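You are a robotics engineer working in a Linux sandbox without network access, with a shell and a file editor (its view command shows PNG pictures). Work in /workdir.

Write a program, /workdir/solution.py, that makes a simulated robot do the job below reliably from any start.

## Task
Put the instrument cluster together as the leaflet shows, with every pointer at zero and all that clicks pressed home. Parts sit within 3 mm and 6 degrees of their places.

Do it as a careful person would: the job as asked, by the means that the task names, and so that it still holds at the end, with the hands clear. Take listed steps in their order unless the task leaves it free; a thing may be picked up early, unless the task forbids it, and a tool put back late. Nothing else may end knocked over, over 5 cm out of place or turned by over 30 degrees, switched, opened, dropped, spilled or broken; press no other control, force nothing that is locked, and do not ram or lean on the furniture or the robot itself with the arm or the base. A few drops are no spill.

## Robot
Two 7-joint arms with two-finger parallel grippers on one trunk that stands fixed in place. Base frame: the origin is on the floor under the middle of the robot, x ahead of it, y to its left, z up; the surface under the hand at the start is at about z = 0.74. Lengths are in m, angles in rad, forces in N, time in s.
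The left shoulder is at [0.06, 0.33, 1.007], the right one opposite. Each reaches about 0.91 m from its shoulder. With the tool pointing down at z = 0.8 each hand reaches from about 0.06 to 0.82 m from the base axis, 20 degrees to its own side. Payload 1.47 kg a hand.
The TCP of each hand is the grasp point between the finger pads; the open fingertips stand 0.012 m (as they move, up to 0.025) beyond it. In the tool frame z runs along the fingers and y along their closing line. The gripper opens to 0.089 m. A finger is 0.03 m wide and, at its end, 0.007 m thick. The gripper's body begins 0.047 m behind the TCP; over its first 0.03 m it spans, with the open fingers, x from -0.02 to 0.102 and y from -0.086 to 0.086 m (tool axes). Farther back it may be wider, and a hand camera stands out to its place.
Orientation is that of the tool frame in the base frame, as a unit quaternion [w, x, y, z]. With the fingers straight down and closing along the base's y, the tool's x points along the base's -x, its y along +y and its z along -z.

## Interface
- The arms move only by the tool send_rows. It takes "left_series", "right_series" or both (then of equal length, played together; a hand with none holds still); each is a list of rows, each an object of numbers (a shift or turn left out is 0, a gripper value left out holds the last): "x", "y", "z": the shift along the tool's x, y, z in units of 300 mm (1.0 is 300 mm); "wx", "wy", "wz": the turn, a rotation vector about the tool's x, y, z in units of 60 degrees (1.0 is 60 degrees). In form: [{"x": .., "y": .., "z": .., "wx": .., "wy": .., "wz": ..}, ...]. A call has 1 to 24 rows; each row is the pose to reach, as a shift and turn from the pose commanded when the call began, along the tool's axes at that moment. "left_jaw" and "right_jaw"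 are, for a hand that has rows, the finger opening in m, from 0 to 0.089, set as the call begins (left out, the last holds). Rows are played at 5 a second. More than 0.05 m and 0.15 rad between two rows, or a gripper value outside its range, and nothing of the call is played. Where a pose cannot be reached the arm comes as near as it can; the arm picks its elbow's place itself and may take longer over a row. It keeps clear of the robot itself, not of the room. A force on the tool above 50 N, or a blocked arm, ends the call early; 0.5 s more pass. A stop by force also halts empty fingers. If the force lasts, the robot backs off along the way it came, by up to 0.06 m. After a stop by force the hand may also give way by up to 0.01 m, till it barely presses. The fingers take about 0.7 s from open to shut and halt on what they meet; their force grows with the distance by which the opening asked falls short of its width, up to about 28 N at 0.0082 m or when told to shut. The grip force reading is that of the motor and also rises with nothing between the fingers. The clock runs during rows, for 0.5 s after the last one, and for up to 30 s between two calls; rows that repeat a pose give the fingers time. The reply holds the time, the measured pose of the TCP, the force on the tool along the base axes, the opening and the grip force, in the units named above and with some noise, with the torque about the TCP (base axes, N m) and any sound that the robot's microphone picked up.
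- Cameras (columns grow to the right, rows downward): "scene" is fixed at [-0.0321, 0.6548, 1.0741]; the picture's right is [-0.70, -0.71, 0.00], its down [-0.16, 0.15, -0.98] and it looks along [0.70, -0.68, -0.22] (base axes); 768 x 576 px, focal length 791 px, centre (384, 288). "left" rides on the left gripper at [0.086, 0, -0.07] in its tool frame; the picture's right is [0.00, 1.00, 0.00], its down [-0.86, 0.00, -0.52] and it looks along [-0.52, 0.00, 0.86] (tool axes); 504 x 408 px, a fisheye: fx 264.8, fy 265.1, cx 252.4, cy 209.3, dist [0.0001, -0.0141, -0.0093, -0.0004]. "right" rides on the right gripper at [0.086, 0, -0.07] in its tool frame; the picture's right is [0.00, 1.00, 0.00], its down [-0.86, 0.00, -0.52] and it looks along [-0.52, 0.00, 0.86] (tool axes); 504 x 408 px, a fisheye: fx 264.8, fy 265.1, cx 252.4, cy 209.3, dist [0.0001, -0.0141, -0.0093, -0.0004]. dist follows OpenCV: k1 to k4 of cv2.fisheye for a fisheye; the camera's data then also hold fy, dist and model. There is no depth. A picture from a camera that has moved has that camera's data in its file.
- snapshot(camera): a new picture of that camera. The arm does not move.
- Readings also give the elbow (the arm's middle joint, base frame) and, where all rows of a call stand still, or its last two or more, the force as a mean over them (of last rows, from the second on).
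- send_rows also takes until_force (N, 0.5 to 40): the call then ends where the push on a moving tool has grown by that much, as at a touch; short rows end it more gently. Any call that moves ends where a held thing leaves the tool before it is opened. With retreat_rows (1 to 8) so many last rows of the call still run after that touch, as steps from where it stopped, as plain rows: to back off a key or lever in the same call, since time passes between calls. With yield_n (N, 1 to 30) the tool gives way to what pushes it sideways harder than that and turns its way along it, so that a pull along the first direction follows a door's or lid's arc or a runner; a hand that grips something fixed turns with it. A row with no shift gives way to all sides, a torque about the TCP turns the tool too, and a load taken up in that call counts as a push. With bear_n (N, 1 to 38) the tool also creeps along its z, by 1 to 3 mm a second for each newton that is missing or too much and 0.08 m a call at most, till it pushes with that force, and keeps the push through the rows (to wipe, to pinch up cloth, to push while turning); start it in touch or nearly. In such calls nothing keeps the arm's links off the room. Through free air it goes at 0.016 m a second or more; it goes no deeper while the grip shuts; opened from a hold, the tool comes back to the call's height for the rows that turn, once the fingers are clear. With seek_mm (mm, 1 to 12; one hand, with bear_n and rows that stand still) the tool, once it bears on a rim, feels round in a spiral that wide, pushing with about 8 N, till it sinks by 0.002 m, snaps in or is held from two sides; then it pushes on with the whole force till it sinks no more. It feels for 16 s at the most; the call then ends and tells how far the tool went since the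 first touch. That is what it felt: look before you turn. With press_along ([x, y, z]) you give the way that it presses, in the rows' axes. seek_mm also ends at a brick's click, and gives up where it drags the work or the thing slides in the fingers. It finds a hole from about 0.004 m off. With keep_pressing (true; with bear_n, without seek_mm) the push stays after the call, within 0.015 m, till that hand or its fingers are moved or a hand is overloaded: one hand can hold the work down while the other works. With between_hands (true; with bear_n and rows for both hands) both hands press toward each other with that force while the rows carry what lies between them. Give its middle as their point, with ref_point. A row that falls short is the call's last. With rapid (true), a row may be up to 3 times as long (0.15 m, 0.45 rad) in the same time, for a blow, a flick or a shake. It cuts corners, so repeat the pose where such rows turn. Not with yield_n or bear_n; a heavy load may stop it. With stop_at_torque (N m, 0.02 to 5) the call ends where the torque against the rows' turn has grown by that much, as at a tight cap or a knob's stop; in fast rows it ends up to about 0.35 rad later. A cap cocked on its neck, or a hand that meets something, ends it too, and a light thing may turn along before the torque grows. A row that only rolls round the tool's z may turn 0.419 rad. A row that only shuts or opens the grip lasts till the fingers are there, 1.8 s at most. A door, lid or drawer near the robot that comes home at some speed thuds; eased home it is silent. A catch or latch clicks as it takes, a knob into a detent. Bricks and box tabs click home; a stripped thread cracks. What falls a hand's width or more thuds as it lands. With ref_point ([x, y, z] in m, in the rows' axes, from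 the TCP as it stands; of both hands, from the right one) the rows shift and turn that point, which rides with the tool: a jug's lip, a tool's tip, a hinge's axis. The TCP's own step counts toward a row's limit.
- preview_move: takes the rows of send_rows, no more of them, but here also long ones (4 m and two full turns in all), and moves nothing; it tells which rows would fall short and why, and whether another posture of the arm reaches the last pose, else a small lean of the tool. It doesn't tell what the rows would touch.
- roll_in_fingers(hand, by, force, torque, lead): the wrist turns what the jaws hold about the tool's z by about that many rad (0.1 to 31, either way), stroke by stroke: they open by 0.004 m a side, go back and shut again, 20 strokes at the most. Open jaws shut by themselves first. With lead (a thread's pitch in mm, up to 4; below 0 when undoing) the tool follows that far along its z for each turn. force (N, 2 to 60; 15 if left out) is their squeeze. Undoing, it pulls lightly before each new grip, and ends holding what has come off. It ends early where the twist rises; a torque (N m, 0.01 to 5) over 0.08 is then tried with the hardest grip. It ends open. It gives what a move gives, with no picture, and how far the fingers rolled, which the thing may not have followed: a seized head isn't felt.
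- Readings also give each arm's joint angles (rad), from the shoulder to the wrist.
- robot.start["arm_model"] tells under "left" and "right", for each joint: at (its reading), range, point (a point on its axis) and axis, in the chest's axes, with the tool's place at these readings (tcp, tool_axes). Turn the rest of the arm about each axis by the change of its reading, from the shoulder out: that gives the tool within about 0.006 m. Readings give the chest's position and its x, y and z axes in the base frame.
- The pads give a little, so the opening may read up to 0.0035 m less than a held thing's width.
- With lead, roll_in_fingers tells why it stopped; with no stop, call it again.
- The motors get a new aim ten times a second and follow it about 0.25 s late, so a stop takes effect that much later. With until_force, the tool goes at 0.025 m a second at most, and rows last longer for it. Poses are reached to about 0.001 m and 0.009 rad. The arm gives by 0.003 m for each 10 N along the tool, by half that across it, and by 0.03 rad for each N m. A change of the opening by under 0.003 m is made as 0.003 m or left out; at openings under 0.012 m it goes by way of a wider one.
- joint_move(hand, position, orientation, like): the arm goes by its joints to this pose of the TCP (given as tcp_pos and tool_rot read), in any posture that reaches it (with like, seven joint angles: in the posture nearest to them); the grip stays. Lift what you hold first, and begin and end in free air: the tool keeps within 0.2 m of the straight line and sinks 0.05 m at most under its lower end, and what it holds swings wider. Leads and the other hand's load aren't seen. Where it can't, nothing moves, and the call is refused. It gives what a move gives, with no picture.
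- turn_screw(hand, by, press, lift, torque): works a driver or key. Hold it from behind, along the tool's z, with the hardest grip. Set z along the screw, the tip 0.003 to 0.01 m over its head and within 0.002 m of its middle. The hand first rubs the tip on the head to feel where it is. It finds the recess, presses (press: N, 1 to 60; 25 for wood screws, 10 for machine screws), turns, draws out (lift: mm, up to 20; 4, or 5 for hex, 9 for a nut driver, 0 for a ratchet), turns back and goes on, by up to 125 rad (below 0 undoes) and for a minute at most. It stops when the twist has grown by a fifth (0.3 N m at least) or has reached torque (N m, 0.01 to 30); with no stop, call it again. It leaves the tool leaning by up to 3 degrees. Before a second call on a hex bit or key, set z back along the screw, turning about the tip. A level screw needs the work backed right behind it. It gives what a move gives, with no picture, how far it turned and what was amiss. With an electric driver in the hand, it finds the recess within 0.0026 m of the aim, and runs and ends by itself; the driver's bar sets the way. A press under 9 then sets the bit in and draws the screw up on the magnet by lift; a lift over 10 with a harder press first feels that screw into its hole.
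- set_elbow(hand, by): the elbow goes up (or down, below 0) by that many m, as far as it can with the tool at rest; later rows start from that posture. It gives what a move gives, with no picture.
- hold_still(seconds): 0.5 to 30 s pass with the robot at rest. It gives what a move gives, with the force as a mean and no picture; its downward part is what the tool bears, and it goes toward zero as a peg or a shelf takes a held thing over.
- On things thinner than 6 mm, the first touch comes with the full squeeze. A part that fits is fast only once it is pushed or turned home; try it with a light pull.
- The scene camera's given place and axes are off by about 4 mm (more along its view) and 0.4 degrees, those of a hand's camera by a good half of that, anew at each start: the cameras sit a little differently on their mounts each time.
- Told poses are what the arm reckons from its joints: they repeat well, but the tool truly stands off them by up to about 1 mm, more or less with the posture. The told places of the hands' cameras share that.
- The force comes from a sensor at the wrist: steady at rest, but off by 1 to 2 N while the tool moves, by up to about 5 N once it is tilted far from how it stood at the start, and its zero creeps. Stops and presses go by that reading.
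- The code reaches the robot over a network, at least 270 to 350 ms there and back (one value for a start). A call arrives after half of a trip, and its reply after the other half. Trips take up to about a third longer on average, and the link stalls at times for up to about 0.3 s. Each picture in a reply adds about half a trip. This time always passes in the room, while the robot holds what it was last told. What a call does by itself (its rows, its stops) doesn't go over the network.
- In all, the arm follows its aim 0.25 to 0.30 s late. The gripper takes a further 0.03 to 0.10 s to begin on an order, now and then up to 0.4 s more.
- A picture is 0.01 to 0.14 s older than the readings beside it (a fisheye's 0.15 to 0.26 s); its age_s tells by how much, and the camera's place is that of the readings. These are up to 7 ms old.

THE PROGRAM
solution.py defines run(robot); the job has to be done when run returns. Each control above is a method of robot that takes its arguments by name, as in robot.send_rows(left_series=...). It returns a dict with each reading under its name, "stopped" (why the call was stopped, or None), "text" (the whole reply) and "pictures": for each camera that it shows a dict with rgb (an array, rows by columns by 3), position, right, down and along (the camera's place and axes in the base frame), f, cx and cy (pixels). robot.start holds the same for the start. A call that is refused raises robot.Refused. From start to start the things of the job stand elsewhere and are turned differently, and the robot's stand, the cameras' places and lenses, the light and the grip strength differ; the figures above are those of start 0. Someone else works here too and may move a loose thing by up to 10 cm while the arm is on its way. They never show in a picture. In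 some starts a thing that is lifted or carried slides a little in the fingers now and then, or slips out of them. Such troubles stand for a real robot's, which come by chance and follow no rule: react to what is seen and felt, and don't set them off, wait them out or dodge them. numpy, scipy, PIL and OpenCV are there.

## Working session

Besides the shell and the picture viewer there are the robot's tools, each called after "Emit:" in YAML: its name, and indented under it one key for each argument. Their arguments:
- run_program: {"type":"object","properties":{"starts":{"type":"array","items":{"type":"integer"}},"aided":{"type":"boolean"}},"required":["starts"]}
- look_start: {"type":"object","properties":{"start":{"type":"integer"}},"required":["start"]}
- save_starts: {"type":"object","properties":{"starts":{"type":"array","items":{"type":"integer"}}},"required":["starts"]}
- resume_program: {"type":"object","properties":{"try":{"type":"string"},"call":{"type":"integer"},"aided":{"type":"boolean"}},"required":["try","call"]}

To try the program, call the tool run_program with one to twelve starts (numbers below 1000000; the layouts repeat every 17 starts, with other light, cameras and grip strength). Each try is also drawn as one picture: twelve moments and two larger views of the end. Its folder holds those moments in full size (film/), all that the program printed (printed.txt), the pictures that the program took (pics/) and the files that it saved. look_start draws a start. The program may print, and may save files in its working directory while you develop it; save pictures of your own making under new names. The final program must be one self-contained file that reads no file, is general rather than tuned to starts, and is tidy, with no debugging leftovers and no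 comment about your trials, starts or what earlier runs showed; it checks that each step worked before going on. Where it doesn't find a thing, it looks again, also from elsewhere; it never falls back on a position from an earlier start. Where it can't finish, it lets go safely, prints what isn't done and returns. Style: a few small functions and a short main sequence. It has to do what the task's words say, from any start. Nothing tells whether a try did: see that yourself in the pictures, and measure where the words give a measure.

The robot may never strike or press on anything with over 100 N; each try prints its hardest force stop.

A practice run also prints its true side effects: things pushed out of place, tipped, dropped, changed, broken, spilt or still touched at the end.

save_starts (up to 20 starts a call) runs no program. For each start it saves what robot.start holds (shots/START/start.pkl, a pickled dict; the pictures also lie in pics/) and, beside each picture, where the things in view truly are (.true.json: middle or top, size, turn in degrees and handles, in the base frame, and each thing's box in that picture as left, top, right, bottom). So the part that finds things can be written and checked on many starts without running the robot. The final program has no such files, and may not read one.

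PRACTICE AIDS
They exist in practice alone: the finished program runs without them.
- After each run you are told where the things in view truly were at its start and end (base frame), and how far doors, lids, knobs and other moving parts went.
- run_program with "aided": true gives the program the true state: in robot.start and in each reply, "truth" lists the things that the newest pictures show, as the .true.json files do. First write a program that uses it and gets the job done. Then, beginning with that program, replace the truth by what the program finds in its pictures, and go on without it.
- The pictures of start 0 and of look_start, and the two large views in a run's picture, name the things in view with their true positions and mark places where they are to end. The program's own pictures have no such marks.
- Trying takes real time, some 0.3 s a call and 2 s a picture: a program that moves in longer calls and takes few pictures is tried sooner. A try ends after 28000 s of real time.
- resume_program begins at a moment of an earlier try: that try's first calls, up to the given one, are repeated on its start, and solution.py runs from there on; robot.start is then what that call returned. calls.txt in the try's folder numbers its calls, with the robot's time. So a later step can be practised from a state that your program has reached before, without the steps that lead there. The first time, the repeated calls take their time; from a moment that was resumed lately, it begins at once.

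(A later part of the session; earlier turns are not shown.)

```bash
cd /workdir && cat src/15_shapes.py src/55_lens.py
```

```text
# ---------------------------------------------------------------- shapes

# A colour is u = log(red / green), v = log(blue / green), their tolerance and the range of log(green), all against
# white. Gloss and shade may stretch it along u, while v falls by slant.
Colour = namedtuple('Colour', 'u v tolerance dark light stretch slant', defaults=[1.0, 0.0])
BLUE, GREEN = Colour(-0.47, 0.41, 0.09, -2.0, 0.2), Colour(-0.52, -0.32, 0.22, -2.0, 0.2)
MINT, GLASS = Colour(-0.19, -0.07, 0.08, -1.2, 0.6), Colour(-0.29, 0.32, 0.08, -1.5, 0.2)
WHITE, BLACK = Colour(-0.02, 0.02, 0.14, -0.1, 2.0), Colour(-0.03, 0.07, 0.25, -5.0, -0.75)
GREY, OLIVE = Colour(-0.04, 0.07, 0.1, -1.2, 0.3), Colour(-0.04, -0.2, 0.14, -1.4, 0.4)
COBALT, IVORY = Colour(-0.47, 0.57, 0.09, -2.5, 0.2, 3.5, 0.6), Colour(0.0, 0.01, 0.16, -0.5, 2.0)
RED, ORANGE = Colour(1.15, 0.0, 0.65, -3.0, 0.2), Colour(0.65, -0.1, 0.62, -1.5, 0.5)
AMBER, SLATE = Colour(0.3, -0.75, 0.45, -2.0, 0.5), Colour(-0.03, 0.07, 0.2, -5.0, -0.4)


def line(a, b, sign=0, step=4.0):
    """Edge samples: point, tangent and contrast (1: brighter on the tangent's left seen from above)."""
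    a, b = np.array(a, float), np.array(b, float)
    n = max(2, int(np.linalg.norm(b - a) / step))
    t = np.linspace(0, 1, n + 2)[1:-1, None]
    return np.hstack([(a + t * (b - a)) * MM, np.tile([*unit(b - a), sign], (n, 1))])


def frame(x, y, z, w, h, sign=0, step=4.0):
    corners = [(x + i * w / 2, y + j * h / 2, z) for i, j in ((-1, -1), (1, -1), (1, 1), (-1, 1))]
    return np.vstack([line(corners[k - 1], corners[k], sign, step) for k in range(4)])


def ring(x, y, z, r, sign=0, n=16):
    a = np.arange(n) * 2 * np.pi / n
    c, s, one = np.cos(a), np.sin(a), np.ones(n)
    return np.stack([(x + r * c) * MM, (y + r * s) * MM, z * one * MM, -s, c, 0 * one, sign * one], 1)


def slab(origin, rays, low, high, axis):
    along = np.where(np.abs(rays[..., axis]) < 1e-9, 1e-9, rays[..., axis])
    a, b = (low - origin[axis]) / along, (high - origin[axis]) / along
    return np.minimum(a, b), np.maximum(a, b)


class Box:
    def __init__(self, x, y, z, colour=None):
        self.low, self.high = np.sort([x, y, z], 1).T * MM
        self.colour, self.hull = colour, np.array([(a, b, c) for a in x for b in y for c in z]) * MM

    def span(self, origin, rays):
        """Where the rays enter and leave the solid."""
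        enter, leave = zip(*(slab(origin, rays, self.low[k], self.high[k], k) for k in range(3)))
        return np.max(enter, 0), np.min(leave, 0)

    def outline(self, eye):
        (x0, y0, z0), (x1, y1, z1) = self.low / MM, self.high / MM
        return np.vstack([frame((x0 + x1) / 2, (y0 + y1) / 2, z, x1 - x0, y1 - y0, 0, 1.2) for z in (z0, z1)]
                         + [line((x, y, z0), (x, y, z1), 0, 1.2) for x in (x0, x1) for y in (y0, y1)])

    def gap(self, points):
        """The least sideways distance to points that the box comes to or passes when it moves along z."""
        points = points[points[:, 2] < self.high[2] + 0.7 * MM, :2]
        outside = np.maximum(0, np.maximum(self.low[:2] - points, points - self.high[:2]))
        return np.hypot(*outside.T).min(initial=1.0) / MM


class Rod:
    """An upright cylinder."""

    def __init__(self, x, y, z, r, colour=None):
        self.centre, self.z, self.r = np.array([x, y]) * MM, np.array(z) * MM, r * MM
        self.colour, self.hull = colour, np.vstack([ring(x, y, end, r)[:, :3] for end in z])

    def span(self, origin, rays):
        o, d = origin[:2] - self.centre, rays[..., :2]
        a, b = d[..., 0] ** 2 + d[..., 1] ** 2 + 1e-14, d @ o
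        square = b * b - a * (o @ o - self.r ** 2)
        root = np.sqrt(np.abs(square)) * np.sign(square)
        enter, leave = slab(origin, rays, *self.z, 2)
        return np.maximum((-b - root) / a, enter), np.minimum((-b + root) / a, leave)

    def outline(self, eye):
        (x, y), (z0, z1), r, way = self.centre / MM, self.z / MM, self.r / MM, eye[:2] - self.centre
        sides = np.arctan2(way[1], way[0]) + np.arccos(self.r / max(self.r, np.linalg.norm(way))) * np.array([-1, 1])
        return np.vstack([ring(x, y, z, r, 0, int(6 * r)) for z in (z0, z1)]
                         + [line((*p, z0), (*p, z1), 0, 1.0) for p in zip(x + r * np.cos(sides), y + r * np.sin(sides))])


class Shape:
    """Coloured solids.

    rests are the poses in which they lie over the ground, marks the edges that show them (else their
    outlines do), keys the colours by which they are found, flips the moves that are easy to mistake,
    and tips the degrees by which they may lie aslant.
    """

    def __init__(self, name, solids, rests=(), marks=(), keys=None, flips=(), tips=0.01):
        self.name, self.solids, self.rests, self.marks, self.tips = name, solids, rests, list(marks), tips
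        self.hull = np.vstack([solid.hull for solid in solids])
        self.middle = (self.hull.min(0) + self.hull.max(0)) / 2
        self.radius = np.linalg.norm(self.hull - self.middle, axis=1).max()
        self.big, self.flips = self.radius > 0.05, [np.eye(4), *flips]
        self.colours = list(dict.fromkeys(solid.colour for solid in solids if solid.colour))
        self.keys = keys or self.colours

    def edges(self, eye):
        return np.vstack(self.marks or [solid.outline(eye) for solid in self.solids])

    def cast(self, eye, rays):
        """How far the rays go to the shape, and the number of the colour that they meet (-1: none)."""
        depth, paint = np.full(rays.shape[:-1], np.inf), np.full(rays.shape[:-1], -1)
        for solid in self.solids:
            enter, leave = solid.span(eye, rays)
            first = (enter > 0) & (enter < leave) & (enter < depth)
            depth[first], paint[first] = enter[first], self.colours.index(solid.colour) if solid.colour else -1
        return depth, paint

    def hides(self, eye, points, margin=0.6 * MM):
        depth = np.linalg.norm(points - eye, axis=-1)
        rays, hidden = (points - eye) / depth[..., None], np.zeros(depth.shape, bool)
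        for solid in self.solids:
            enter, leave = solid.span(eye, rays)
            hidden |= (enter > 0) & (np.minimum(leave, depth) - enter > margin)
        return hidden

    def gap(self, points):
        return min(solid.gap(points) for solid in self.solids)


def gripper_shape(width, grow=0.0):
    """The gripper in its tool frame, with the edges of the fingers that its camera sees."""
    h, t, g = width / 2, tip_length(width), grow
    solids, marks = [Box((-40, 38), (-54, 54), (-150, -44 + g)), Box((38, 112), (-22, 22), (-110, -50))], []
    for s in (-1, 1):
        solids += [Box((-15.5 - g, 15.5 + g), (s * (h - g), s * (h + 7 + g)), (t - 42, t + g)),
                   Box((-8 - g, 8 + g), (s * h, s * (h + 13 + g)), (t - 42, t - 9 + g)),
                   Box((-16 - g, 16 + g), (s * (h - g - 2), s * (h / 2 + 52 + g)), (-60, t - 42 + g))]
        marks += [line((15.25, s * (h + 7.3), t - 15), (15.25, s * (h + 7.3), t - 4), 0, 1.0),
                  line((-15.35, s * (h + 0.3), t - 19), (-15.35, s * (h + 0.3), t - 3), 0, 1.5),
                  line((-14, s * (h + 0.3), t - 1.2), (14, s * (h + 0.3), t - 1.2), 0, 2.0)]
    return Shape('gripper', solids, marks=marks)


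def walls(x, y, z, thick, colour=None):
    return ([Box((-x, x), (s * y, s * (y - thick)), z, colour) for s in (-1, 1)]
            + [Box((s * x, s * (x - thick)), (-y, y), z, colour) for s in (-1, 1)])


def mirrored(*places):
    return [(s * x, y) for x, y in places for s in (-1, 1)]


def pointer_shape(name, radius, length):
    """The origin is on top of the hub, and the needle lies along x."""
    return Shape(name, [Rod(0, 0, (-10, 0), radius, BLACK), Box((radius, length), (-1.1, 1.1), (-6, -4.5), ORANGE)],
                 [shift(z=10)])


SOCKETS, SPINDLES = mirrored((21, 27), (79, -29)), mirrored((48, 6), (105, -2))
SLOT, STEM, ZERO = (0, -33), (108, -36), -135

HOUSING = Shape('housing', walls(128, 52, (-30, 0), 2, WHITE) + [Box((-126, 126), (-50, 50), (-30, -28), WHITE)],
                [shift(z=30)], [frame(0, 0, 0, 256, 104, 1), frame(0, 0, 0, 252, 100, -1)],
                flips=[shift(-18), shift(18)])
CIRCUIT = Shape('circuit board',
                [Box((-124, 124), (-48, 48), (-1.6, 0), GREEN), Rod(*STEM, (0, 50), 1.6)]
                + [Rod(*p, (0, 8), 14.4, WHITE) for p in SPINDLES] + [Rod(*p, (8, 26), 1.2) for p in SPINDLES],
                [shift(z=13.6)],
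                [frame(0, 0, 0, 248, 96, step=8), frame(*SLOT, 0, 24.8, 3.7, -1, 3)]
                + [ring(*p, 0, 3.6, -1, 12) for p in SOCKETS] + [ring(*p, 8, 14.5, 1, 24) for p in SPINDLES],
                flips=[turn(z=180)], tips=1)
DIAL = Shape('dial plate',
             [Box((-124, 124), (-48, 48), (-2, 0), SLATE), Box((-14, 14), (29, 43), (0, 11), SLATE)]
             + [Box((x * 80, x * 100), (y * 38, y * 46), (-19, -2)) for x in (-1, 1) for y in (-1, 1)],
             [shift(z=19)],
             [frame(0, 0, 0, 248, 96, step=6), frame(*SLOT, 0, 31.7, 13.7)]
             + [ring(*p, 0, r + d * 0.45, d, 24) for p, r in zip(SPINDLES, (37.75, 37.75, 16.75, 16.75))
                for d in (-1, 1)],
             flips=[turn(z=180)], tips=1)
HOOD = Shape('hood', walls(131, 55, (-23, 0), 7, BLACK), [shift(z=23)],
             [frame(0, 0, z, w, h) for z, w, h in ((0, 262, 110), (0, 248, 96), (-23, 262, 110))], tips=2)
LENS = Shape('lens', [Box((-134, 134), (-58, 58), (-11, 0), GLASS), Rod(*STEM, (0, 0.3), 6.5, BLACK)], [shift(z=20)],
             [ring(*STEM, 0.3, 6.5, -1, 24), ring(*STEM, 0.3, 3.7, 1, 12), frame(0, 0, 0, 268, 116, 1, 8)],
             [GLASS], [turn(z=180), *(shift(x) @ turn(z=yaw) for x in (-12, 12) for yaw in (0, 180))])
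LAMP = Shape('lamp', [Rod(0, 0, (-4.5, 0), 3.25, COBALT), Rod(0, 0, (0, 9), 5.7, COBALT),
                      Rod(0, 0, (9, 14), 2.5, IVORY)], [shift(z=5.75) @ turn(x=90), np.eye(4), shift(z=4.5)])
DISPLAY = Shape('display',
                [Box((-17, 17), (-8, 8), (0, 15), GREY), Box((-12, 12), (-1.5, 1.5), (-4.5, 0), BLACK),
                 Box((-17, 17), (-7.9, 7.9), (15, 15.05), OLIVE), Box((-16, 16), (-7.4, -5.6), (15, 15.1), AMBER)],
                [shift(z=8) @ turn(x=90), np.eye(4)],
                [Box((-17, 17), (-8, 8), (0, 15)).outline(None), Box((-12, 12), (-1.5, 1.5), (-4.5, 0)).outline(None)],
                [GREY, OLIVE], [turn(z=180), shift(z=15) @ turn(y=180), shift(z=15) @ turn(x=180)], 3)
BUTTON = Shape('button', [Rod(0, 0, (-13, 0), 4.7, RED), Rod(0, 0, (-7.5, -4.5), 5.5, RED)], [shift(z=13)])
TIP = Shape('spindle', [Rod(0, 0, (-1, 0), 1.2)], marks=[ring(0, 0, 0, 1.2, 1, 12)])
LONG, SHORT = pointer_shape('long pointer', 7, 35), pointer_shape('short pointer', 5.5, 16)

# The kit board has the frame of the housing that stands on it; the leaflet leans back from its foot.
BOARD = Shape('kit board', [Box((-423, 147), (-93, 217), (-38, -30)), Box((-407.8, -196.2), (36, 68), (-30, -24))]
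              + [Box((x * 58, x * 66), (104, 196), (-30, -18)) for x in (-1, 1)]
              + [Box((x * 110, x * 137), (y * 35, y * 60), (-30, -16)) for x in (-1, 1) for y in (-1, 1)]
              + [Rod(-200 - 54 * k, 0, (-30, -24), 7) for k in range(4)] + [Rod(-200, -55, (-30, -24), 3)])
FOOT = Shape('leaflet', [Box((-210, 210), (0, 30), (0, 1), WHITE), Box((-210, 210), (-20, 0), (0, 1), MINT)],
             [shift(z=-8)])
LEAFLET = Shape('leaflet', [Box((-225, 225), (-3, 10), (0, 330))])


class Part:
    """A shape at a pose."""

    def __init__(self, shape, where):
        self.shape, self.pose = shape, where

    @property
    def middle(self):
        return apply(self.pose, self.shape.middle)

    @property
    def upright(self):
        return tilt(self.pose) < 30

    def same(self, other):
        return (self.overlaps(other, 0.4) and self.upright == other.upright
                and abs(self.middle[2] - other.middle[2]) < 3 * MM)

    def overlaps(self, other, share):
        return np.linalg.norm((self.middle - other.middle)[:2]) < share * max(self.shape.radius, other.shape.radius)


# ---------------------------------------------------------------- the lens

CORNERS = (shift(-134, -58), shift(134, 58))
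DIAGONAL = unit(np.array([134.0, 58, 0]))


class Cradle:
    """The lens is wider than the fingers open: each hand cradles one of two opposite corners between its fingers."""

    def __init__(self, bench, places):
        self.hands, tips = bench.hands, tip_length(24)
        left = [turn(z=45) @ shift(12, 0, -depth) @ turn(y=-lean) @ DOWN @ turn(z=180) @ shift(-15, 0, 0.9 - tips)
                for lean, depth in ((20, 5), (26, 4.5), (31, 3))]
        right = [turn(z=225) @ shift(12) @ turn(y=lean) @ DOWN @ shift(15, 0, 8 - tips) for lean in (0, 9, 18)]
        self.holds = []
        for hand, corner, holds in zip(self.hands, CORNERS, (left, right)):
            easy = [hold for hold in holds if min(hand.arm.spare(T @ corner @ hold) for T in places) > 0.02]
            self.holds.append(easy[0] if easy else holds[-1])

    def around(self, lens, x, y):
        """The tool poses that stand this far (mm) outside the corners of a lens."""
        return [lens @ corner @ shift(sign * x, sign * y) @ hold
                for corner, sign, hold in zip(CORNERS, (-1, 1), self.holds)]

    def move(self, stations, step, **options):
        """Moves both hands together through pairs of poses; tells whether they got there."""
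        path = [[hand.aim for hand in self.hands]]
        for goals in stations:
            starts = path[-1]
            count = int(max(apart(start, goal)[0] for start, goal in zip(starts, goals)) / step) + 1
            path += [[blend(start, goal, (k + 1) / count) for start, goal in zip(starts, goals)] for k in range(count)]
        path = path[1:] + path[-1:]
        for first in range(0, len(path), 24):
            paths = list(zip(*path[first:first + 24]))
            reply = self.hands[0].robot.send_rows(**{hand.side + '_series': hand.rows(rows)
                                                     for hand, rows in zip(self.hands, paths)}, **options)
            if not all([hand.arrive(reply, rows[-1]) for hand, rows in zip(self.hands, paths)]):
                return False
        return True

    def held(self):
        """The pose of the lens between the hands, and how far they stand outside its corners (mm)."""
        return between(*(hand.pose @ inv(hold) for hand, hold in zip(self.hands, self.holds)))

    def squeeze(self):
        return (self.hands[1].force - self.hands[0].force) @ self.held()[0][:3, :3] @ DIAGONAL / 2

    def take(self, lens):
        """Lays the fingers against the long sides first, which turns the lens a little, and then against its ends."""
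        turned = lens @ turn(z=-1.8)
        if not self.move([self.around(lens, 7, 7)], 5, until_force=4):
            raise Trouble('the fingers met something at the lens')
        self.move([self.around(turned, 5, 0)], 1.5, until_force=4)
        self.move([self.around(turned, -5, 0)], 0.7, until_force=2)
        for _ in range(2):
            self.carry(self.held()[0], 1)

    def carry(self, goal, step, **options):
        """Carries the lens in short stretches, and keeps the squeeze at about 5 N."""
        for stretches in range(int(apart(self.held()[0], goal)[0] / 60) + 1, 0, -1):
            (lens, gap), squeeze = self.held(), self.squeeze()
            note('carry', '%.1f' % gap, squeeze, lens)
            if gap < -5:
                raise Trouble('the lens is not between the hands')
            gap += np.clip((squeeze - 5) / 3, -1, 1)
            self.move([self.around(blend(lens, goal, 1 / stretches), *gap * DIAGONAL[:2])], step, **options)

    def shake(self, lens, radius):
        """Pushes the lens, which lies loose on the hood, round in a circle so that it drops over the hood's edge."""
        circle = [lens @ shift(radius * np.cos(a), radius * np.sin(a)) for a in np.radians(range(0, 541, 45))]
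        self.move([self.around(lens, 7, 7)], 4, until_force=6)
        self.move([self.around(T, 1.5, 1.5) for T in (lens, *circle, lens)], 1.7, until_force=8)

    def leave(self):
        lens = self.held()[0]
        self.move([self.around(lens, 8, 8), self.around(lens, 8, 8), self.around(shift(z=55) @ lens, 8, 8)], 6)

    def come(self, lens):
        for hand, goal in zip(self.hands[::-1], self.around(shift(z=30) @ lens, 7, 7)[::-1]):
            hand.go(goal, jaw=24)


def between(a, b):
    """The pose of a lens with its cradled corners at two poses, and how far these lie outside them (mm)."""
    way = (b - a)[:3, 3]
    yaw = np.degrees(np.arctan2(way[1], way[0]) - np.arctan2(DIAGONAL[1], DIAGONAL[0]))
    return pose((a + b)[:3, 3] / 2) @ turn(z=yaw), np.linalg.norm(way) / 2 / MM - np.hypot(134, 58)


def lens_place(bench):
    """Where the lens belongs, each hand measuring the hood for its own corner."""
    hood, corners = bench.fitted(HOOD)[0], []
    for hand, corner in zip(bench.hands, CORNERS):
        views = bench.overlook(hand, hood.pose @ shift(-50 * hand.arm.sense))
        corners.append(remeasure(bench, views, hood) @ shift(z=2) @ corner)
    return between(*corners)[0]


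def lay_lens(bench):
    lens, home = find(bench, LENS), lens_place(bench)
    bench.inspect(bench.overlook(bench.right, lens.pose @ shift(40)), lens)
    cradle = Cradle(bench, [lens.pose, home])
    cradle.come(lens.pose)
    cradle.take(lens.pose)
    start = cradle.held()[0]
    for goal, step in ((shift(z=15) @ start, 3), (pose((0, 0, (home - start)[2, 3] + 25 * MM)) @ start, 8),
                       (home @ shift(z=25), 12), (home @ shift(z=18), 3), (home @ shift(z=14), 2)):
        cradle.carry(goal, step)
    cradle.carry(home @ shift(z=-1), 1.5, until_force=2)
    note('lens', 'down', 0, inv(home) @ cradle.held()[0])
    if (cradle.held()[0] - home)[2, 3] > 4.5 * MM:
        cradle.shake(home @ shift(z=8), 4)
    cradle.leave()
    lens.pose = home
    bench.fix(lens)


def click_lens(bench):
    """Presses the lens home once it is felt to have dropped onto its catches."""
    lens, right = bench.fitted(LENS)[0].pose, bench.right
    for radius in (4.5, 6, 7):
        if touch(bench.use(right), lens @ tips_on((0, 0, 0), 270)) < 4.3:
            break
        right.move(right.aim @ shift(z=-40))
        cradle = Cradle(bench, [lens])
        cradle.come(lens @ shift(z=8))
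        cradle.shake(lens @ shift(z=8), radius)
        cradle.leave()
    else:
        raise Trouble('the lens does not drop over the hood')
    snaps = right.snaps + 2
    for x in (-100, 100, None):
        if press_home(right, snaps):
            return
        if x is not None:
            touch(right, lens @ tips_on((x * MM, 0, 0), 270))
    raise Trouble('the lens did not click twice')
```

```bash
cd /workdir && cat src/20_vision.py; cat dev.py t47.py t48.py nt.sh
```

```text
# ---------------------------------------------------------------- pictures

class View:
    """A picture of a hand's camera, with the pose of the tool that took it."""

    def __init__(self, picture, hand):
        self.hand, self.tool, self.width, self.maps = hand, hand.pose, hand.width, {}
        self.rgb = picture['rgb'].astype(np.float32)
        self.focal = np.array([picture['f'], picture['fy']])
        self.centre = np.array([picture['cx'], picture['cy']]) - 0.5
        self.dist = np.array([*picture['dist'][::-1], 1.0])
        self.gripper = gripper_shape(self.width, grow=1.2)
        red, green, blue = np.log(cv2.GaussianBlur(self.rgb, (0, 0), 0.6) + 3).transpose(2, 0, 1)
        self.tint = np.dstack([red - green, blue - green, green])

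    @property
    def camera(self):
        return self.tool @ self.hand.mount

    def project(self, points):
        """Pixels of points given in the camera's frame."""
        r = np.linalg.norm(points[..., :2], axis=-1) + 1e-12
        angle = np.arctan2(r, points[..., 2])
        return self.centre + self.focal * points[..., :2] * (angle * np.polyval(self.dist, angle ** 2) / r)[..., None]

    def shows(self, points, others=()):
        """Which points of the camera's frame are in the picture and hidden by neither the gripper nor other things."""
        pixels, size = self.project(points), np.array(self.rgb.shape[1::-1])
        seen = ((pixels > 3) & (pixels < size - 4)).all(-1) & (unit(points)[..., 2] > 0.53)
        seen &= ~self.gripper.hides(self.hand.mount[:3, 3], apply(self.hand.mount, points), 0.0)
        for other in others:
            into = inv(other.pose) @ self.camera
            rays, centre = unit(points), apply(inv(into), other.shape.middle)
            near = seen & (np.linalg.norm(np.cross(rays, centre), axis=-1) < other.shape.radius)
            seen[near] = ~other.shape.hides(into[:3, 3], apply(into, points[near]))
        return seen

    def closeness(self, point, others=()):
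        """How well a point of the base frame is seen: zero if it is not."""
        point = apply(inv(self.camera), [point])
        return (self.shows(point, others) * point[:, 2] / (point ** 2).sum())[0]

    def white(self):
        """The tint of white in this camera, from the blue of the kit boards."""
        tints, blue = self.tint.reshape(-1, 3), np.array(BLUE[:2])
        for tolerance in (0.25, 0.15, 0.08, 0.05, 0.05):
            near = tints[(np.abs(tints[:, :2] - blue) < tolerance).all(1) & (tints[:, 2] > 3.3)]
            if len(near) < 1500:
                return None
            blue = np.median(near[:, :2], 0)
        return np.median(near, 0) - (*BLUE[:2], -0.48)

    def likeness(self, colour, pixels):
        """How like a colour the picture is at these pixels, from 0 to 1."""
        if colour not in self.maps:
            u, v, light = (self.tint - self.hand.white - (colour.u, colour.v, 0)).transpose(2, 0, 1)
            off = ((u / colour.stretch) ** 2 + (v + colour.slant * u) ** 2) / colour.tolerance ** 2
            within = np.clip(0.5 + 4 * np.minimum(light - colour.dark, colour.light - light), 0, 1)
            self.maps[colour] = (within / (1 + off ** 2)).astype(np.float32)
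        return sample(self.maps[colour], pixels)

    def seen(self, colour, points):
        """How like a colour these points of the base frame look; zero where they are out of sight."""
        points = apply(inv(self.camera), points)
        return self.shows(points) * self.likeness(colour, self.project(points))

    def find_edges(self, T, edges, reach):
        """For each edge sample the strongest step in colour across it: pixel, normal and weight."""
        points = apply(T, edges[:, :3])
        pixels = self.project(points)
        along = unit(self.project(points + 1e-4 * edges[:, 3:6] @ T[:3, :3].T) - pixels)
        normal = along[:, ::-1] * (1, -1)
        offsets = np.arange(-reach - 1, reach + 1.01, 0.25)
        across = pixels[:, None] + offsets[:, None] * normal[:, None]
        profile = sum(sample(self.rgb, across + k * along[:, None], cv2.INTER_CUBIC) for k in (-1, 0, 1)) / 3
        step, offsets = profile[:, 6:] - profile[:, :-6], offsets[3:-3]
        strength = np.where(edges[:, 6:] == 0, np.linalg.norm(step, axis=2), edges[:, 6:] * step.sum(2) / 1.7)
        before, here, after = strength[:, :-2], strength[:, 1:-1], strength[:, 2:]
        peaks = np.where((here >= before) & (here > after), here, 0) / (1 + (offsets[1:-1] / reach) ** 2)
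        best = np.arange(len(edges)), peaks.argmax(1)
        a, b, c = before[best], here[best], after[best]
        offset = offsets[1:-1][best[1]] + 0.25 * np.clip((a - c) / (2 * (a - 2 * b + c) - 1e-6), -1, 1)
        return pixels + offset[:, None] * normal, normal, np.clip((peaks[best] - 5) / 20, 0, 1)


def sample(image, pixels, how=cv2.INTER_LINEAR):
    return cv2.remap(image, pixels.astype(np.float32), None, how)


# ---------------------------------------------------------------- finding parts

@lru_cache(None)
def template(shape, rest):
    """A resting shape seen from above: its pose over the ground, pixel size, height, and its colours' masks by yaw."""
    T = pose(-apply(shape.rests[rest], shape.middle) * (1, 1, 0)) @ shape.rests[rest]
    pixel = float(np.clip(shape.radius / MM / 14, 1.2, 3.5))
    count = int(shape.radius / MM / pixel) + 5
    steps = (np.arange(3 * (2 * count + 1)) - 3 * count - 1) * pixel / 3
    eye = apply(inv(T), (0, 0, 20.0))
    depth, paint = shape.cast(eye, unit(apply(inv(T), grid(steps, steps)) - eye))
    masks, turned = {}, {}
    for colour in shape.keys:
        inner = (paint == shape.colours.index(colour)).astype(np.float32)
        if inner.sum() > 100:
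            outer = cv2.dilate(inner, cv2.getStructuringElement(cv2.MORPH_ELLIPSE, (21, 21))) - inner
            masks[colour] = 9 * cv2.resize(inner / inner.sum() - outer / outer.sum(), (2 * count + 1,) * 2,
                                           interpolation=cv2.INTER_AREA)
    for yaw in range(0, 360, 3 if shape.big else 15):
        about = cv2.getRotationMatrix2D((count, count), -yaw, 1)
        new = np.array([cv2.warpAffine(mask, about, mask.shape) for mask in masks.values()])
        if all(np.abs(new - old).sum() > 0.13 * np.abs(new).sum() for old in turned.values()):
            turned[yaw] = new
    return T, pixel, 20 - np.median(depth[paint >= 0]), list(masks), turned


def sightings(view, shape, ground, centre, reach, others=()):
    """Score, pose and the point seen, for the places within reach mm that look like a shape resting at this height."""
    for rest in range(len(shape.rests)):
        T, pixel, height, colours, turned = template(shape, rest)
        steps = np.arange(-reach, reach, pixel)
        plane = grid(steps, steps) + (*centre[:2], ground + height)
        points = apply(inv(view.camera), plane)
        seen, pixels = view.shows(points, others), view.project(points)
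        layers = [np.where(seen, view.likeness(colour, pixels), np.float32(0.3)) for colour in colours]
        scores = [np.prod([cv2.filter2D(layer, -1, mask).clip(0) for layer, mask in zip(layers, masks)], 0)
                  for masks in turned.values()]
        best, yaws = np.max(scores, 0) ** (1 / len(colours)), np.array(list(turned))[np.argmax(scores, 0)]
        for _ in range(6):
            row, column = np.unravel_index(best.argmax(), best.shape)
            if best[row, column] > 0.2:
                place = pose((*plane[row, column, :2], ground)) @ turn(z=yaws[row, column]) @ T
                yield float(best[row, column]), place, plane[row, column]
            cv2.circle(best, (int(column), int(row)), int(shape.radius / MM / pixel), -1, -1)


def fit_edges(pairs, place, spread, reaches):
    """Finds the parameters x for which the marks of shapes best match pictures.

    pairs holds (view, shape, other things in the way); place(x) gives each shape's pose in
    its camera, and spread how far each parameter is expected to be from zero.
    Returns x and the share of the edges that were found where they belong.
    """
    spread = np.asarray(spread, float)
    x, share = np.zeros(len(spread)), 0.0
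    for reach in reaches:
        found = []
        for k, ((view, shape, others), T) in enumerate(zip(pairs, place(x))):
            edges = shape.edges(inv(T)[:3, 3])
            if others is not None:
                edges = edges[~shape.hides(inv(T)[:3, 3], edges[:, :3]) & view.shows(apply(T, edges[:, :3]), others)]
            if len(edges) > 8:
                found.append((k, view, edges[:, :3], *view.find_edges(T, edges, reach)))
        if not found:
            return x, 0.0

        def misses(x):
            poses = place(x)
            return np.concatenate([((view.project(apply(poses[k], points)) - pixels) * normal).sum(1)
                                   for k, view, points, pixels, normal, _ in found])
        clear = np.concatenate([f[-1] for f in found])
        miss, change = misses(x), np.zeros(len(x))
        slopes = np.stack([(misses(x + 0.01 * e) - miss) / 0.01 for e in np.eye(len(x))], 1)
        for scale in (0.6, 0.4, 0.25, 0.2, 0.2):
            weight = 4 * clear / (1 + ((miss + slopes @ change) / (scale * reach)) ** 2) ** 2
            change = -np.linalg.solve(slopes.T * weight @ slopes + np.diag(spread ** -2),
                                      slopes.T * weight @ miss + x / spread ** 2)
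        x = x + change
        share = np.mean((clear > 0.15) & (np.abs(miss + slopes @ change) < 0.7))
    return x, share


def nudge(x):
    return shift(*x[:3]) @ turn(*x[3:6])


FIXED = 1e-3
FLAT = (5, 5, 2, FIXED, FIXED, 4)
FREE = (5, 5, 5, 3, 3, 4)
WIDE, NARROW = (7, 5, 3.5, 2.5, 1.5, 1.5), (3, 2, 1.5, 1.5)


def locate(views, shape, guess, spread=FLAT, reaches=WIDE, others=()):
    """A part's pose near a guess, by its edges, and how well it matches; spread is along and about its axes."""
    cameras = [inv(view.camera) @ guess for view in views]
    x, share = fit_edges([(view, shape, others) for view in views],
                         lambda x: [C @ nudge(x) for C in cameras], spread, reaches)
    return guess @ nudge(x), share


def resemblance(views, shape, T, others=()):
    """How well the pictures show each colour of a shape where it belongs, from 0 to 1."""
    steps, found = np.linspace(-1, 1, 80) * shape.radius / MM, [[] for _ in shape.colours]
    for view in views:
        C = inv(view.camera) @ T
        centre = apply(C, shape.middle)
        across = unit(np.cross(centre, (0.4, 1, 0)))
        rays = unit(apply(pose(centre, np.transpose([across, np.cross(unit(centre), across), unit(centre)])),
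                          grid(steps, steps)))
        depth, paint = shape.cast(inv(C)[:3, 3], rays @ C[:3, :3])
        points = rays * np.minimum(depth, 1.0)[..., None]
        facing = np.hypot(*np.gradient(np.minimum(depth, 1.0))) < 2 * (steps[1] - steps[0]) * MM
        seen, pixels = view.shows(points, others) & facing, view.project(points)
        for k, colour in enumerate(shape.colours):
            found[k] += view.likeness(colour, pixels)[seen & (paint == k)].tolist()
    return np.mean([(sum(values) + 3) / (len(values) + 10) for values in found])


def along_axes(spread, T):
    """A spread given along the axes of one frame, along those of the frame T in it."""
    return np.sqrt(np.reshape(spread, (2, 3)) ** 2 @ T[:3, :3] ** 2).ravel()


def settle(views, shape, guess, others=(), sure=False):
    """The pose of a resting part near a rough guess, turned the way that matches best, and how well it does.

    Unless the pictures are sure to tell its height, a small part is taken to lie at the height guessed.
    """
    spread = (6, 6, 2, shape.tips, shape.tips, 4) if shape.big else (3, 3, 2 if sure else 0.3, shape.tips, shape.tips, 10)
    fits = [locate(views, shape, T, along_axes(spread, T), (10, *WIDE) if shape.big else WIDE, others)
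            for T in (guess @ flip for flip in shape.flips) if T[2, 2] > -0.5]
    return max(((T, (share + resemblance(views, shape, T, others)) / 2) for T, share in fits), key=lambda fit: fit[1])


def calibrate(hand, views, parts):
    """Finds how the camera sits on its hand from its own fingers and from level parts; returns how well all fits."""
    pairs = [pair for view in views
             for pair in [(view, gripper_shape(view.width), None)] + [(view, part.shape, ()) for part in parts]]

    def poses(x):
        return [level(part.pose) @ shift(*p[:3]) @ turn(z=p[3]) for part, p in zip(parts, x[6:].reshape(-1, 4))]

    def place(x):
        mount = inv(CAMERA @ nudge(x))
        return [mount @ T for view in views for T in (np.eye(4), *(inv(view.tool) @ T for T in poses(x)))]
    x, share = fit_edges(pairs, place, [3, 3, 5, 0.4, 0.4, 0.4] + [6, 6, 6, 3] * len(parts), (14, 10) + WIDE)
    hand.mount = CAMERA @ nudge(x)
    for part, T in zip(parts, poses(x)):
        part.pose = T
    return share
"""offline helpers: exec the sources, rebuild views from logs"""
import glob,sys,types
import numpy as np
from PIL import Image
import geo
from geo import loadlog,withrgb,rundir
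from sheet import tile
np.set_printoptions(suppress=True,precision=3,linewidth=200)
for _f in sorted(glob.glob('/workdir/src/*.py')): exec(compile(open(_f).read(),_f,'exec'))
def note(*a): pass
class FakeHand:
    def __init__(s,side): s.side=side; s.mount=CAMERA; s.width=88.9; s.white=None
def toldpose(d,c):
    w,x,y,z=d[c+'_tool_rot']; return pose(d[c+'_tcp_pos'],Rotation.from_quat([x,y,z,w]).as_matrix())
def views_of(n,hands=None):
    hands=hands or {c:FakeHand(c) for c in('left','right')}; out=[]
    for i,name,kw,d in loadlog(n):
        for c in hands:
            if c+'_grip_width' in d: hands[c].width=d[c+'_grip_width']*1e3; hands[c].pose=toldpose(d,c)
            if c in d['pictures'] and 'file' in d['pictures'][c]:
                v=View(withrgb(d['pictures'][c]),hands[c]); v.call=i; v.side=c; v.truth=d.get('truth'); out.append(v)
    return out,hands
def at(x,y,z,yaw=-90): return pose((x,y,z))@turn(z=yaw)
def show(T): return np.r_[T[:3,3]*1e3,heading(T),np.degrees(np.arccos(np.clip(T[2,2],-1,1)))].round(2)
def overlay(v,items,k=3,crop=None,gamma=0.75):
    im=cv2.resize((255*(v.rgb/255)**gamma).astype(np.uint8),None,fx=k,fy=k,interpolation=cv2.INTER_CUBIC); px=[]
    for j,(shape,T) in enumerate(items):
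        C=inv(v.camera)@T; E=shape.edges(inv(C)[:3,3]); P=apply(C,E[:,:3]); ok=v.shows(P)
        for u,o in zip(v.project(P),ok):
            cv2.circle(im,(int((u[0]+.5)*k),int((u[1]+.5)*k)),1,[(255,0,0),(255,255,0),(0,255,255),(255,0,255)][j%4] if o else (90,90,255),-1)
        px.append(v.project(P).mean(0))
    if crop:
        im=np.pad(im,((crop,crop),(crop,crop),(0,0))); c=np.clip((px[0]*k).astype(int),0,[504*k,408*k])+crop; im=im[c[1]-crop//2:c[1]+crop//2,c[0]-crop//2:c[0]+crop//2]
    return np.ascontiguousarray(im[::-1,::-1])
import pickle
def survey(n):
    d=glob.glob('/workdir/runs/01[67]_start%d'%n)[0]; f=open(d+'/log.pkl','rb'); hands={c:FakeHand(c) for c in('left','right')}; V=[]; truth={}
    while True:
        try: i,name,kw,r=pickle.load(f)
        except EOFError: break
        for t in r.get('truth') or []: truth[(t['name'],tuple(t['centre']))]=t
        for c in hands:
            if c+'_grip_width' in r: hands[c].pose=toldpose(r,c)
            if c in r['pictures']:
                p=dict(r['pictures'][c]); p['rgb']=np.array(Image.open(d+'/lp/'+p['key']).convert('RGB')); v=View(p,hands[c]); v.call=i; v.side=c; V.append(v)
    return V,hands,list(truth.values())
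def named(truth,word): return [t for t in truth if word in t['name']]
def zoomed(v,P,size=40,px=200):
    g=(np.arange(px)+.5)*size/px-size/2
    W=np.array(P)+np.stack(np.broadcast_arrays(-g[:,None],-g[None,:],0),-1)*MM
    return np.clip(sample(v.rgb,v.project(apply(inv(v.camera),W)),cv2.INTER_CUBIC),0,255).astype(np.uint8)
def best_view(V,P):
    def cost(v):
        c=apply(inv(v.camera),np.array([P])); return np.linalg.norm(c)/max(unit(c)[0,2],.1)+(0 if v.shows(c)[0] else 9)
    return min(V,key=cost)

def off(A,B):
    D=inv(A)@B; return np.r_[D[:3,3]*1e3,np.degrees(rotvec(D))].round(2)
def truepose(t,shape):
    return pose(t['centre'])@turn(z=t['yaw'])@pose(-shape.middle)
def _ready(n):
    "survey views of a layout with calibrated, white balanced hands"
    V,hands,T=survey(n); V=[v for v in V if v.call>0]; H=truepose(named(T,'housing')[0],HOUSING)
    for c,h in hands.items():
        W=[v for v in V if v.side==c]; h.white=W[-2].white(); P=[Part(HOUSING,H),Part(CIRCUIT,H@shift(0,150,-16.4))]; h.share=calibrate(h,W[-2:],P); h.housing=P[0].pose; h.circuit=P[1].pose
    return V,hands,T,H

def ready(n):
    import os
    V,hands,T=survey(n); V=[v for v in V if v.call>0]; T=[t for t in T if 'yaw' in t]; H=truepose(named(T,'housing')[0],HOUSING); f='/workdir/v/cal%d.pkl'%n
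    if not os.path.exists(f):
        _,h2,_,_=_ready(n); pickle.dump({c:h.__dict__ for c,h in h2.items()},open(f,'wb'))
    for c,d in pickle.load(open(f,'rb')).items(): hands[c].__dict__.update(d)
    return V,hands,T,H
def patchview(v,shape,T,size=None,px=240,extra=()):
    "a zoomed view with the outline of the painted shape"
    c=apply(inv(v.camera)@T,shape.middle); half=size or shape.radius/MM+6
    across=unit(np.cross((0,1,0),c)); F=pose(c,np.transpose([-across,-np.cross(unit(c),across),unit(c)])); st=np.linspace(-half,half,px); P=apply(F,grid(st,st))
    im=np.clip(255*(np.maximum(sample(v.rgb,v.project(P),cv2.INTER_CUBIC),0)/255)**.8,0,255).astype(np.uint8)
    for k,(sh,W) in enumerate([(shape,T),*extra]):
        I=inv(W)@v.camera; d,paint=sh.cast(I[:3,3],unit(P)@I[:3,:3].T)
        e=(paint!=np.roll(paint,1,0))|(paint!=np.roll(paint,1,1)); im[e]=[(255,0,0),(255,255,0),(0,255,255)][k%3]
    return im
def label(im,t): cv2.putText(im,str(t),(2,12),0,.42,(255,255,0),1); return im

def live(n):
    "views of a full run by call, with the hands calibrated as in that run"
    V,hands=views_of(n); V={v.call:v for v in V if v.call>0}
    for l in open(rundir(n)+'/notes.txt'):
        w=l.split()
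        if w[1:2]==['calibrated']:
            h=hands[w[2]]; x=list(map(float,w[4:])); h.mount=CAMERA@nudge(x); h.white=V[max(c for c in V if c<int(w[0]))].white()
    return V,hands
def sheet_of(ims,cols,name='v/a.png'):
    h,w=ims[0].shape[:2]; out=np.zeros((h*((len(ims)-1)//cols+1),w*cols,3),np.uint8)
    for k,im in enumerate(ims): out[k//cols*h:k//cols*h+h,k%cols*w:k%cols*w+w]=im
    Image.fromarray(out).save(name)
from t17 import *
B,T,H=cached(0); C=Part(CIRCUIT,H@shift(z=-20.5)); B.fixed+=[C,Part(DISPLAY,C.pose@shift(*SLOT))]; B.loose=[]
for place in SOCKETS:
  for opening in (20,16):
    part=Part(LAMP,C.pose@shift(*place,2)); s=''
    steps = np.arange(-140, 140, 1.5); points=B.drop(part.pose[:3,3]+grid(steps,steps),B.things()); points = points[points[..., 2] > apply(part.pose, part.shape.hull)[:, 2].min() + 3 * MM]
    for yaw in range(0,360,10):
        g=part.pose@turn(z=yaw)@shift(z=6)@pinch(11.5,4,0)
        s+=' %.0f'%min(9,gripper_shape(opening).gap(apply(inv(g),points)))
    print(place,opening,s)
from dev import *
import dev,types,time
def bench_at(run,calls):
    V,hands=live(run); L=loadlog(run); B=Bench(types.SimpleNamespace(start=L[0][3]))
    hs=[l.split() for l in open(rundir(run)+'/notes.txt') if 'found housing' in l][-1]; x,y,z,yaw=map(float,hs[4:8])
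    H=at(x/1e3,y/1e3,z/1e3,yaw if yaw<0 else yaw-180); B.fixed=[Part(HOUSING,H),Part(BOARD,H)]; B.level=H[2,3]-.03
    B.views=[V[c] for c in V if calls[0]<=c<=calls[1]]
    return B,H,V
if __name__=='__main__':
  for run,c in (('27:2',(364,400)),('27:3',(403,440)),('27:6',(356,392))):
    B,H,V=bench_at(run,c); B.views=B.views[:7]; C=Part(CIRCUIT,H@shift(z=-20.5)); B.fixed+=[C]+[Part(LAMP,C.pose@shift(*p)) for p in SOCKETS[:3]]
    Bench.search.__globals__['note']=lambda w,n,m,T: print('  ',n,round(m,2),show(T))
    print(run,[v.call for v in B.views]); B.search(B.views,LAMP)
#!/bin/bash
# nt.sh RUN START FROM TO : notes between calls, without survey finds
awk -v a=$3 -v b=$4 '{c=($1=="==")?c:$1+0} c>=a && c<=b' /workdir/runs/$(printf %03d $1)_start$2/notes.txt | grep -v ' found ' | grep '^[ =0-9][ =0-9]' | grep -v '^  [ A-Za-z~]' | cut -c1-${5:-80}
```

```bash
cd /workdir; grep -n "==\|!!" runs/028_start9/notes.txt | head -40; OMP_NUM_THREADS=1 python3 t47.py
```

```text
1:== camera check (call 0, cpu 0)
29:== circuit board (call 50, cpu 102)
41:== display (call 87, cpu 104)
60:== lamp (call 156, cpu 110)
82:== lamp (call 226, cpu 115)
104:== lamp (call 296, cpu 120)
123:== lamp (call 366, cpu 129)
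139:422 !! lamp: the lamp did not click
140:== lamp (call 426, cpu 132)
167:516 !! lamp: the lamp cannot be reached
168:520 !! Not done: lamp, dial plate, pointer, pointer, pointer, pointer, hood, lens, catches of the lens, button
169:520 !! cpu 271
(-21, 27) 20  0 0 0 0 1 1 2 0 0 0 0 1 2 1 1 0 0 0 0 0 0 0 1 1 2 0 0 0 0 1 2 1 1 0 0 0
(-21, 27) 16  0 1 1 1 2 2 2 0 0 0 1 3 3 2 2 1 0 0 0 1 1 1 2 2 2 0 0 0 1 3 3 2 2 1 0 0
(21, 27) 20  0 0 0 0 1 1 2 1 0 0 0 0 2 1 1 0 0 0 0 0 0 0 1 1 2 1 0 0 0 0 2 1 1 0 0 0
(21, 27) 16  0 0 0 1 2 2 3 3 1 0 0 0 2 2 2 1 1 1 0 0 0 1 2 2 3 3 1 0 0 0 2 2 2 1 1 1
(-79, -29) 20  0 0 0 0 0 0 0 1 1 1 2 1 0 0 0 0 0 0 0 0 0 0 0 0 0 1 1 1 2 1 0 0 0 0 0 0
(-79, -29) 16  1 0 0 0 0 0 1 2 3 2 2 2 1 0 0 0 0 0 1 0 0 0 0 0 1 2 3 2 2 2 1 0 0 0 0 0
(79, -29) 20  0 0 0 0 0 0 0 0 0 0 0 0 0 0 0 0 0 0 0 0 0 0 0 0 0 0 0 0 0 0 0 0 0 0 0 0
(79, -29) 16  1 0 0 0 0 0 0 0 0 0 0 0 1 0 0 0 0 0 1 0 0 0 0 0 0 0 0 0 0 0 1 0 0 0 0 0
```

```bash
cd /workdir && for s in 14 10 4 9 11 12 13 15 16 18 19 23; do echo "start $s"; grep "touch lamp" runs/028_start$s/notes.txt; done
```

```text
start 14
192 touch lamp 0.89 631.5 -12.3 788.9 20.3 179.8
261 touch lamp 0.67 627.9 -53.9 788.9 -19.9 179.9
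331 touch lamp 0.12 574.1 52.9 789.8 169.9 179.8
start 10
170 touch lamp 0.23 581.8 86.9 789.3 19.7 179.9
239 touch lamp 1.08 577.6 44.8 788 -20.2 179.9
310 touch lamp 1.33 523.4 144.6 788.7 -10.3 179.8
364 touch lamp -0.43 527.1 -9.5 790 89.8 179.8
start 4
338 touch lamp 0.77 580.5 36.6 787.7 20.3 180
410 touch lamp 1.22 581 3.3 787.7 160.6 179.8
481 touch lamp -0.05 523 95.7 789.5 -9.6 179.7
550 touch lamp 1.29 528.9 -58.9 788.3 90.4 179.8
start 9
219 touch lamp 0.13 532.5 -63.4 789.8 20.2 179.7
289 touch lamp -0.04 532.5 -96.9 789.4 160.2 180
359 touch lamp 1.97 474.9 -4.8 788.2 -10 179.9
411 touch lamp -6.31 469.9 -158.1 795.6 -90.2 179.9
start 11
181 touch lamp 1.07 530.5 38 787.7 19.8 179.7
231 touch lamp 0.29 530.9 4.3 788.1 160.3 179.9
300 touch lamp -0.18 474 103.6 788.2 170.1 179.8
348 touch lamp -6.50 468.6 -57.7 795.5 -89.8 179.9
start 12
202 touch lamp 0.40 482.1 38 790.2 19.4 179.8
254 touch lamp 0.42 480.2 -3.4 788.6 -20 180
304 touch lamp 0.60 424.6 95.8 788.6 -10.3 179.5
373 touch lamp 1.11 427.5 -59.4 788 89.5 179.9
start 13
200 touch lamp -1.13 532.3 -4.9 791.4 130.2 179.9
268 touch lamp -0.15 530.5 -46.1 789.8 160.2 179.9
328 touch lamp 0.55 474.6 46.1 789.4 9.9 179.8
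start 15
218 touch lamp 0.07 529.8 87.6 789.5 19.9 179.8
270 touch lamp -0.21 526.7 46 789.9 -30.1 180
341 touch lamp 0.59 472.8 153.3 788.1 -179.7 179.8
392 touch lamp -6.72 469 -8.3 795.2 -89.8 179.8
453 touch lamp -0.64 480.5 -8.8 791.2 30.9 169.9
start 16
198 touch lamp 0.37 481 -12.2 789.4 20 179.9
248 touch lamp 0.34 478.5 -54.6 788.7 -20 179.9
298 touch lamp 0.90 424.2 45.3 789.1 -10.3 179.8
365 touch lamp -5.94 419.6 -107 795.4 -90.2 179.8
426 touch lamp -0.73 431.1 -106.9 791.6 35.3 170.4
start 18
206 touch lamp -0.45 531.5 36.9 789.4 20.3 179.8
278 touch lamp -0.30 531.3 2.7 789.3 159.8 179.8
349 touch lamp 0.60 476.8 95.9 788.5 20 179.8
420 touch lamp -0.00 477.3 -61.8 788.1 29.8 179.8
start 19
199 touch lamp 1.46 580.1 -11.8 788.6 20.2 179.7
268 touch lamp 0.35 576.9 -53.6 789.5 -19.7 179.8
321 touch lamp 0.33 523.5 54.6 789.5 170 179.7
375 touch lamp -5.45 517.8 -107.3 795.3 -90.2 179.8
start 23
228 touch lamp 0.11 430.5 -60.7 788.7 20 180
278 touch lamp -0.93 431.3 -95.5 789.7 160.1 179.7
348 touch lamp 0.02 372.8 -2.6 789.2 -9.6 179.9
416 touch lamp -7.02 369 -156.6 795.3 -90.2 179.7
529 touch lamp -0.54 380.4 -156.3 789.9 40.2 170.2
```

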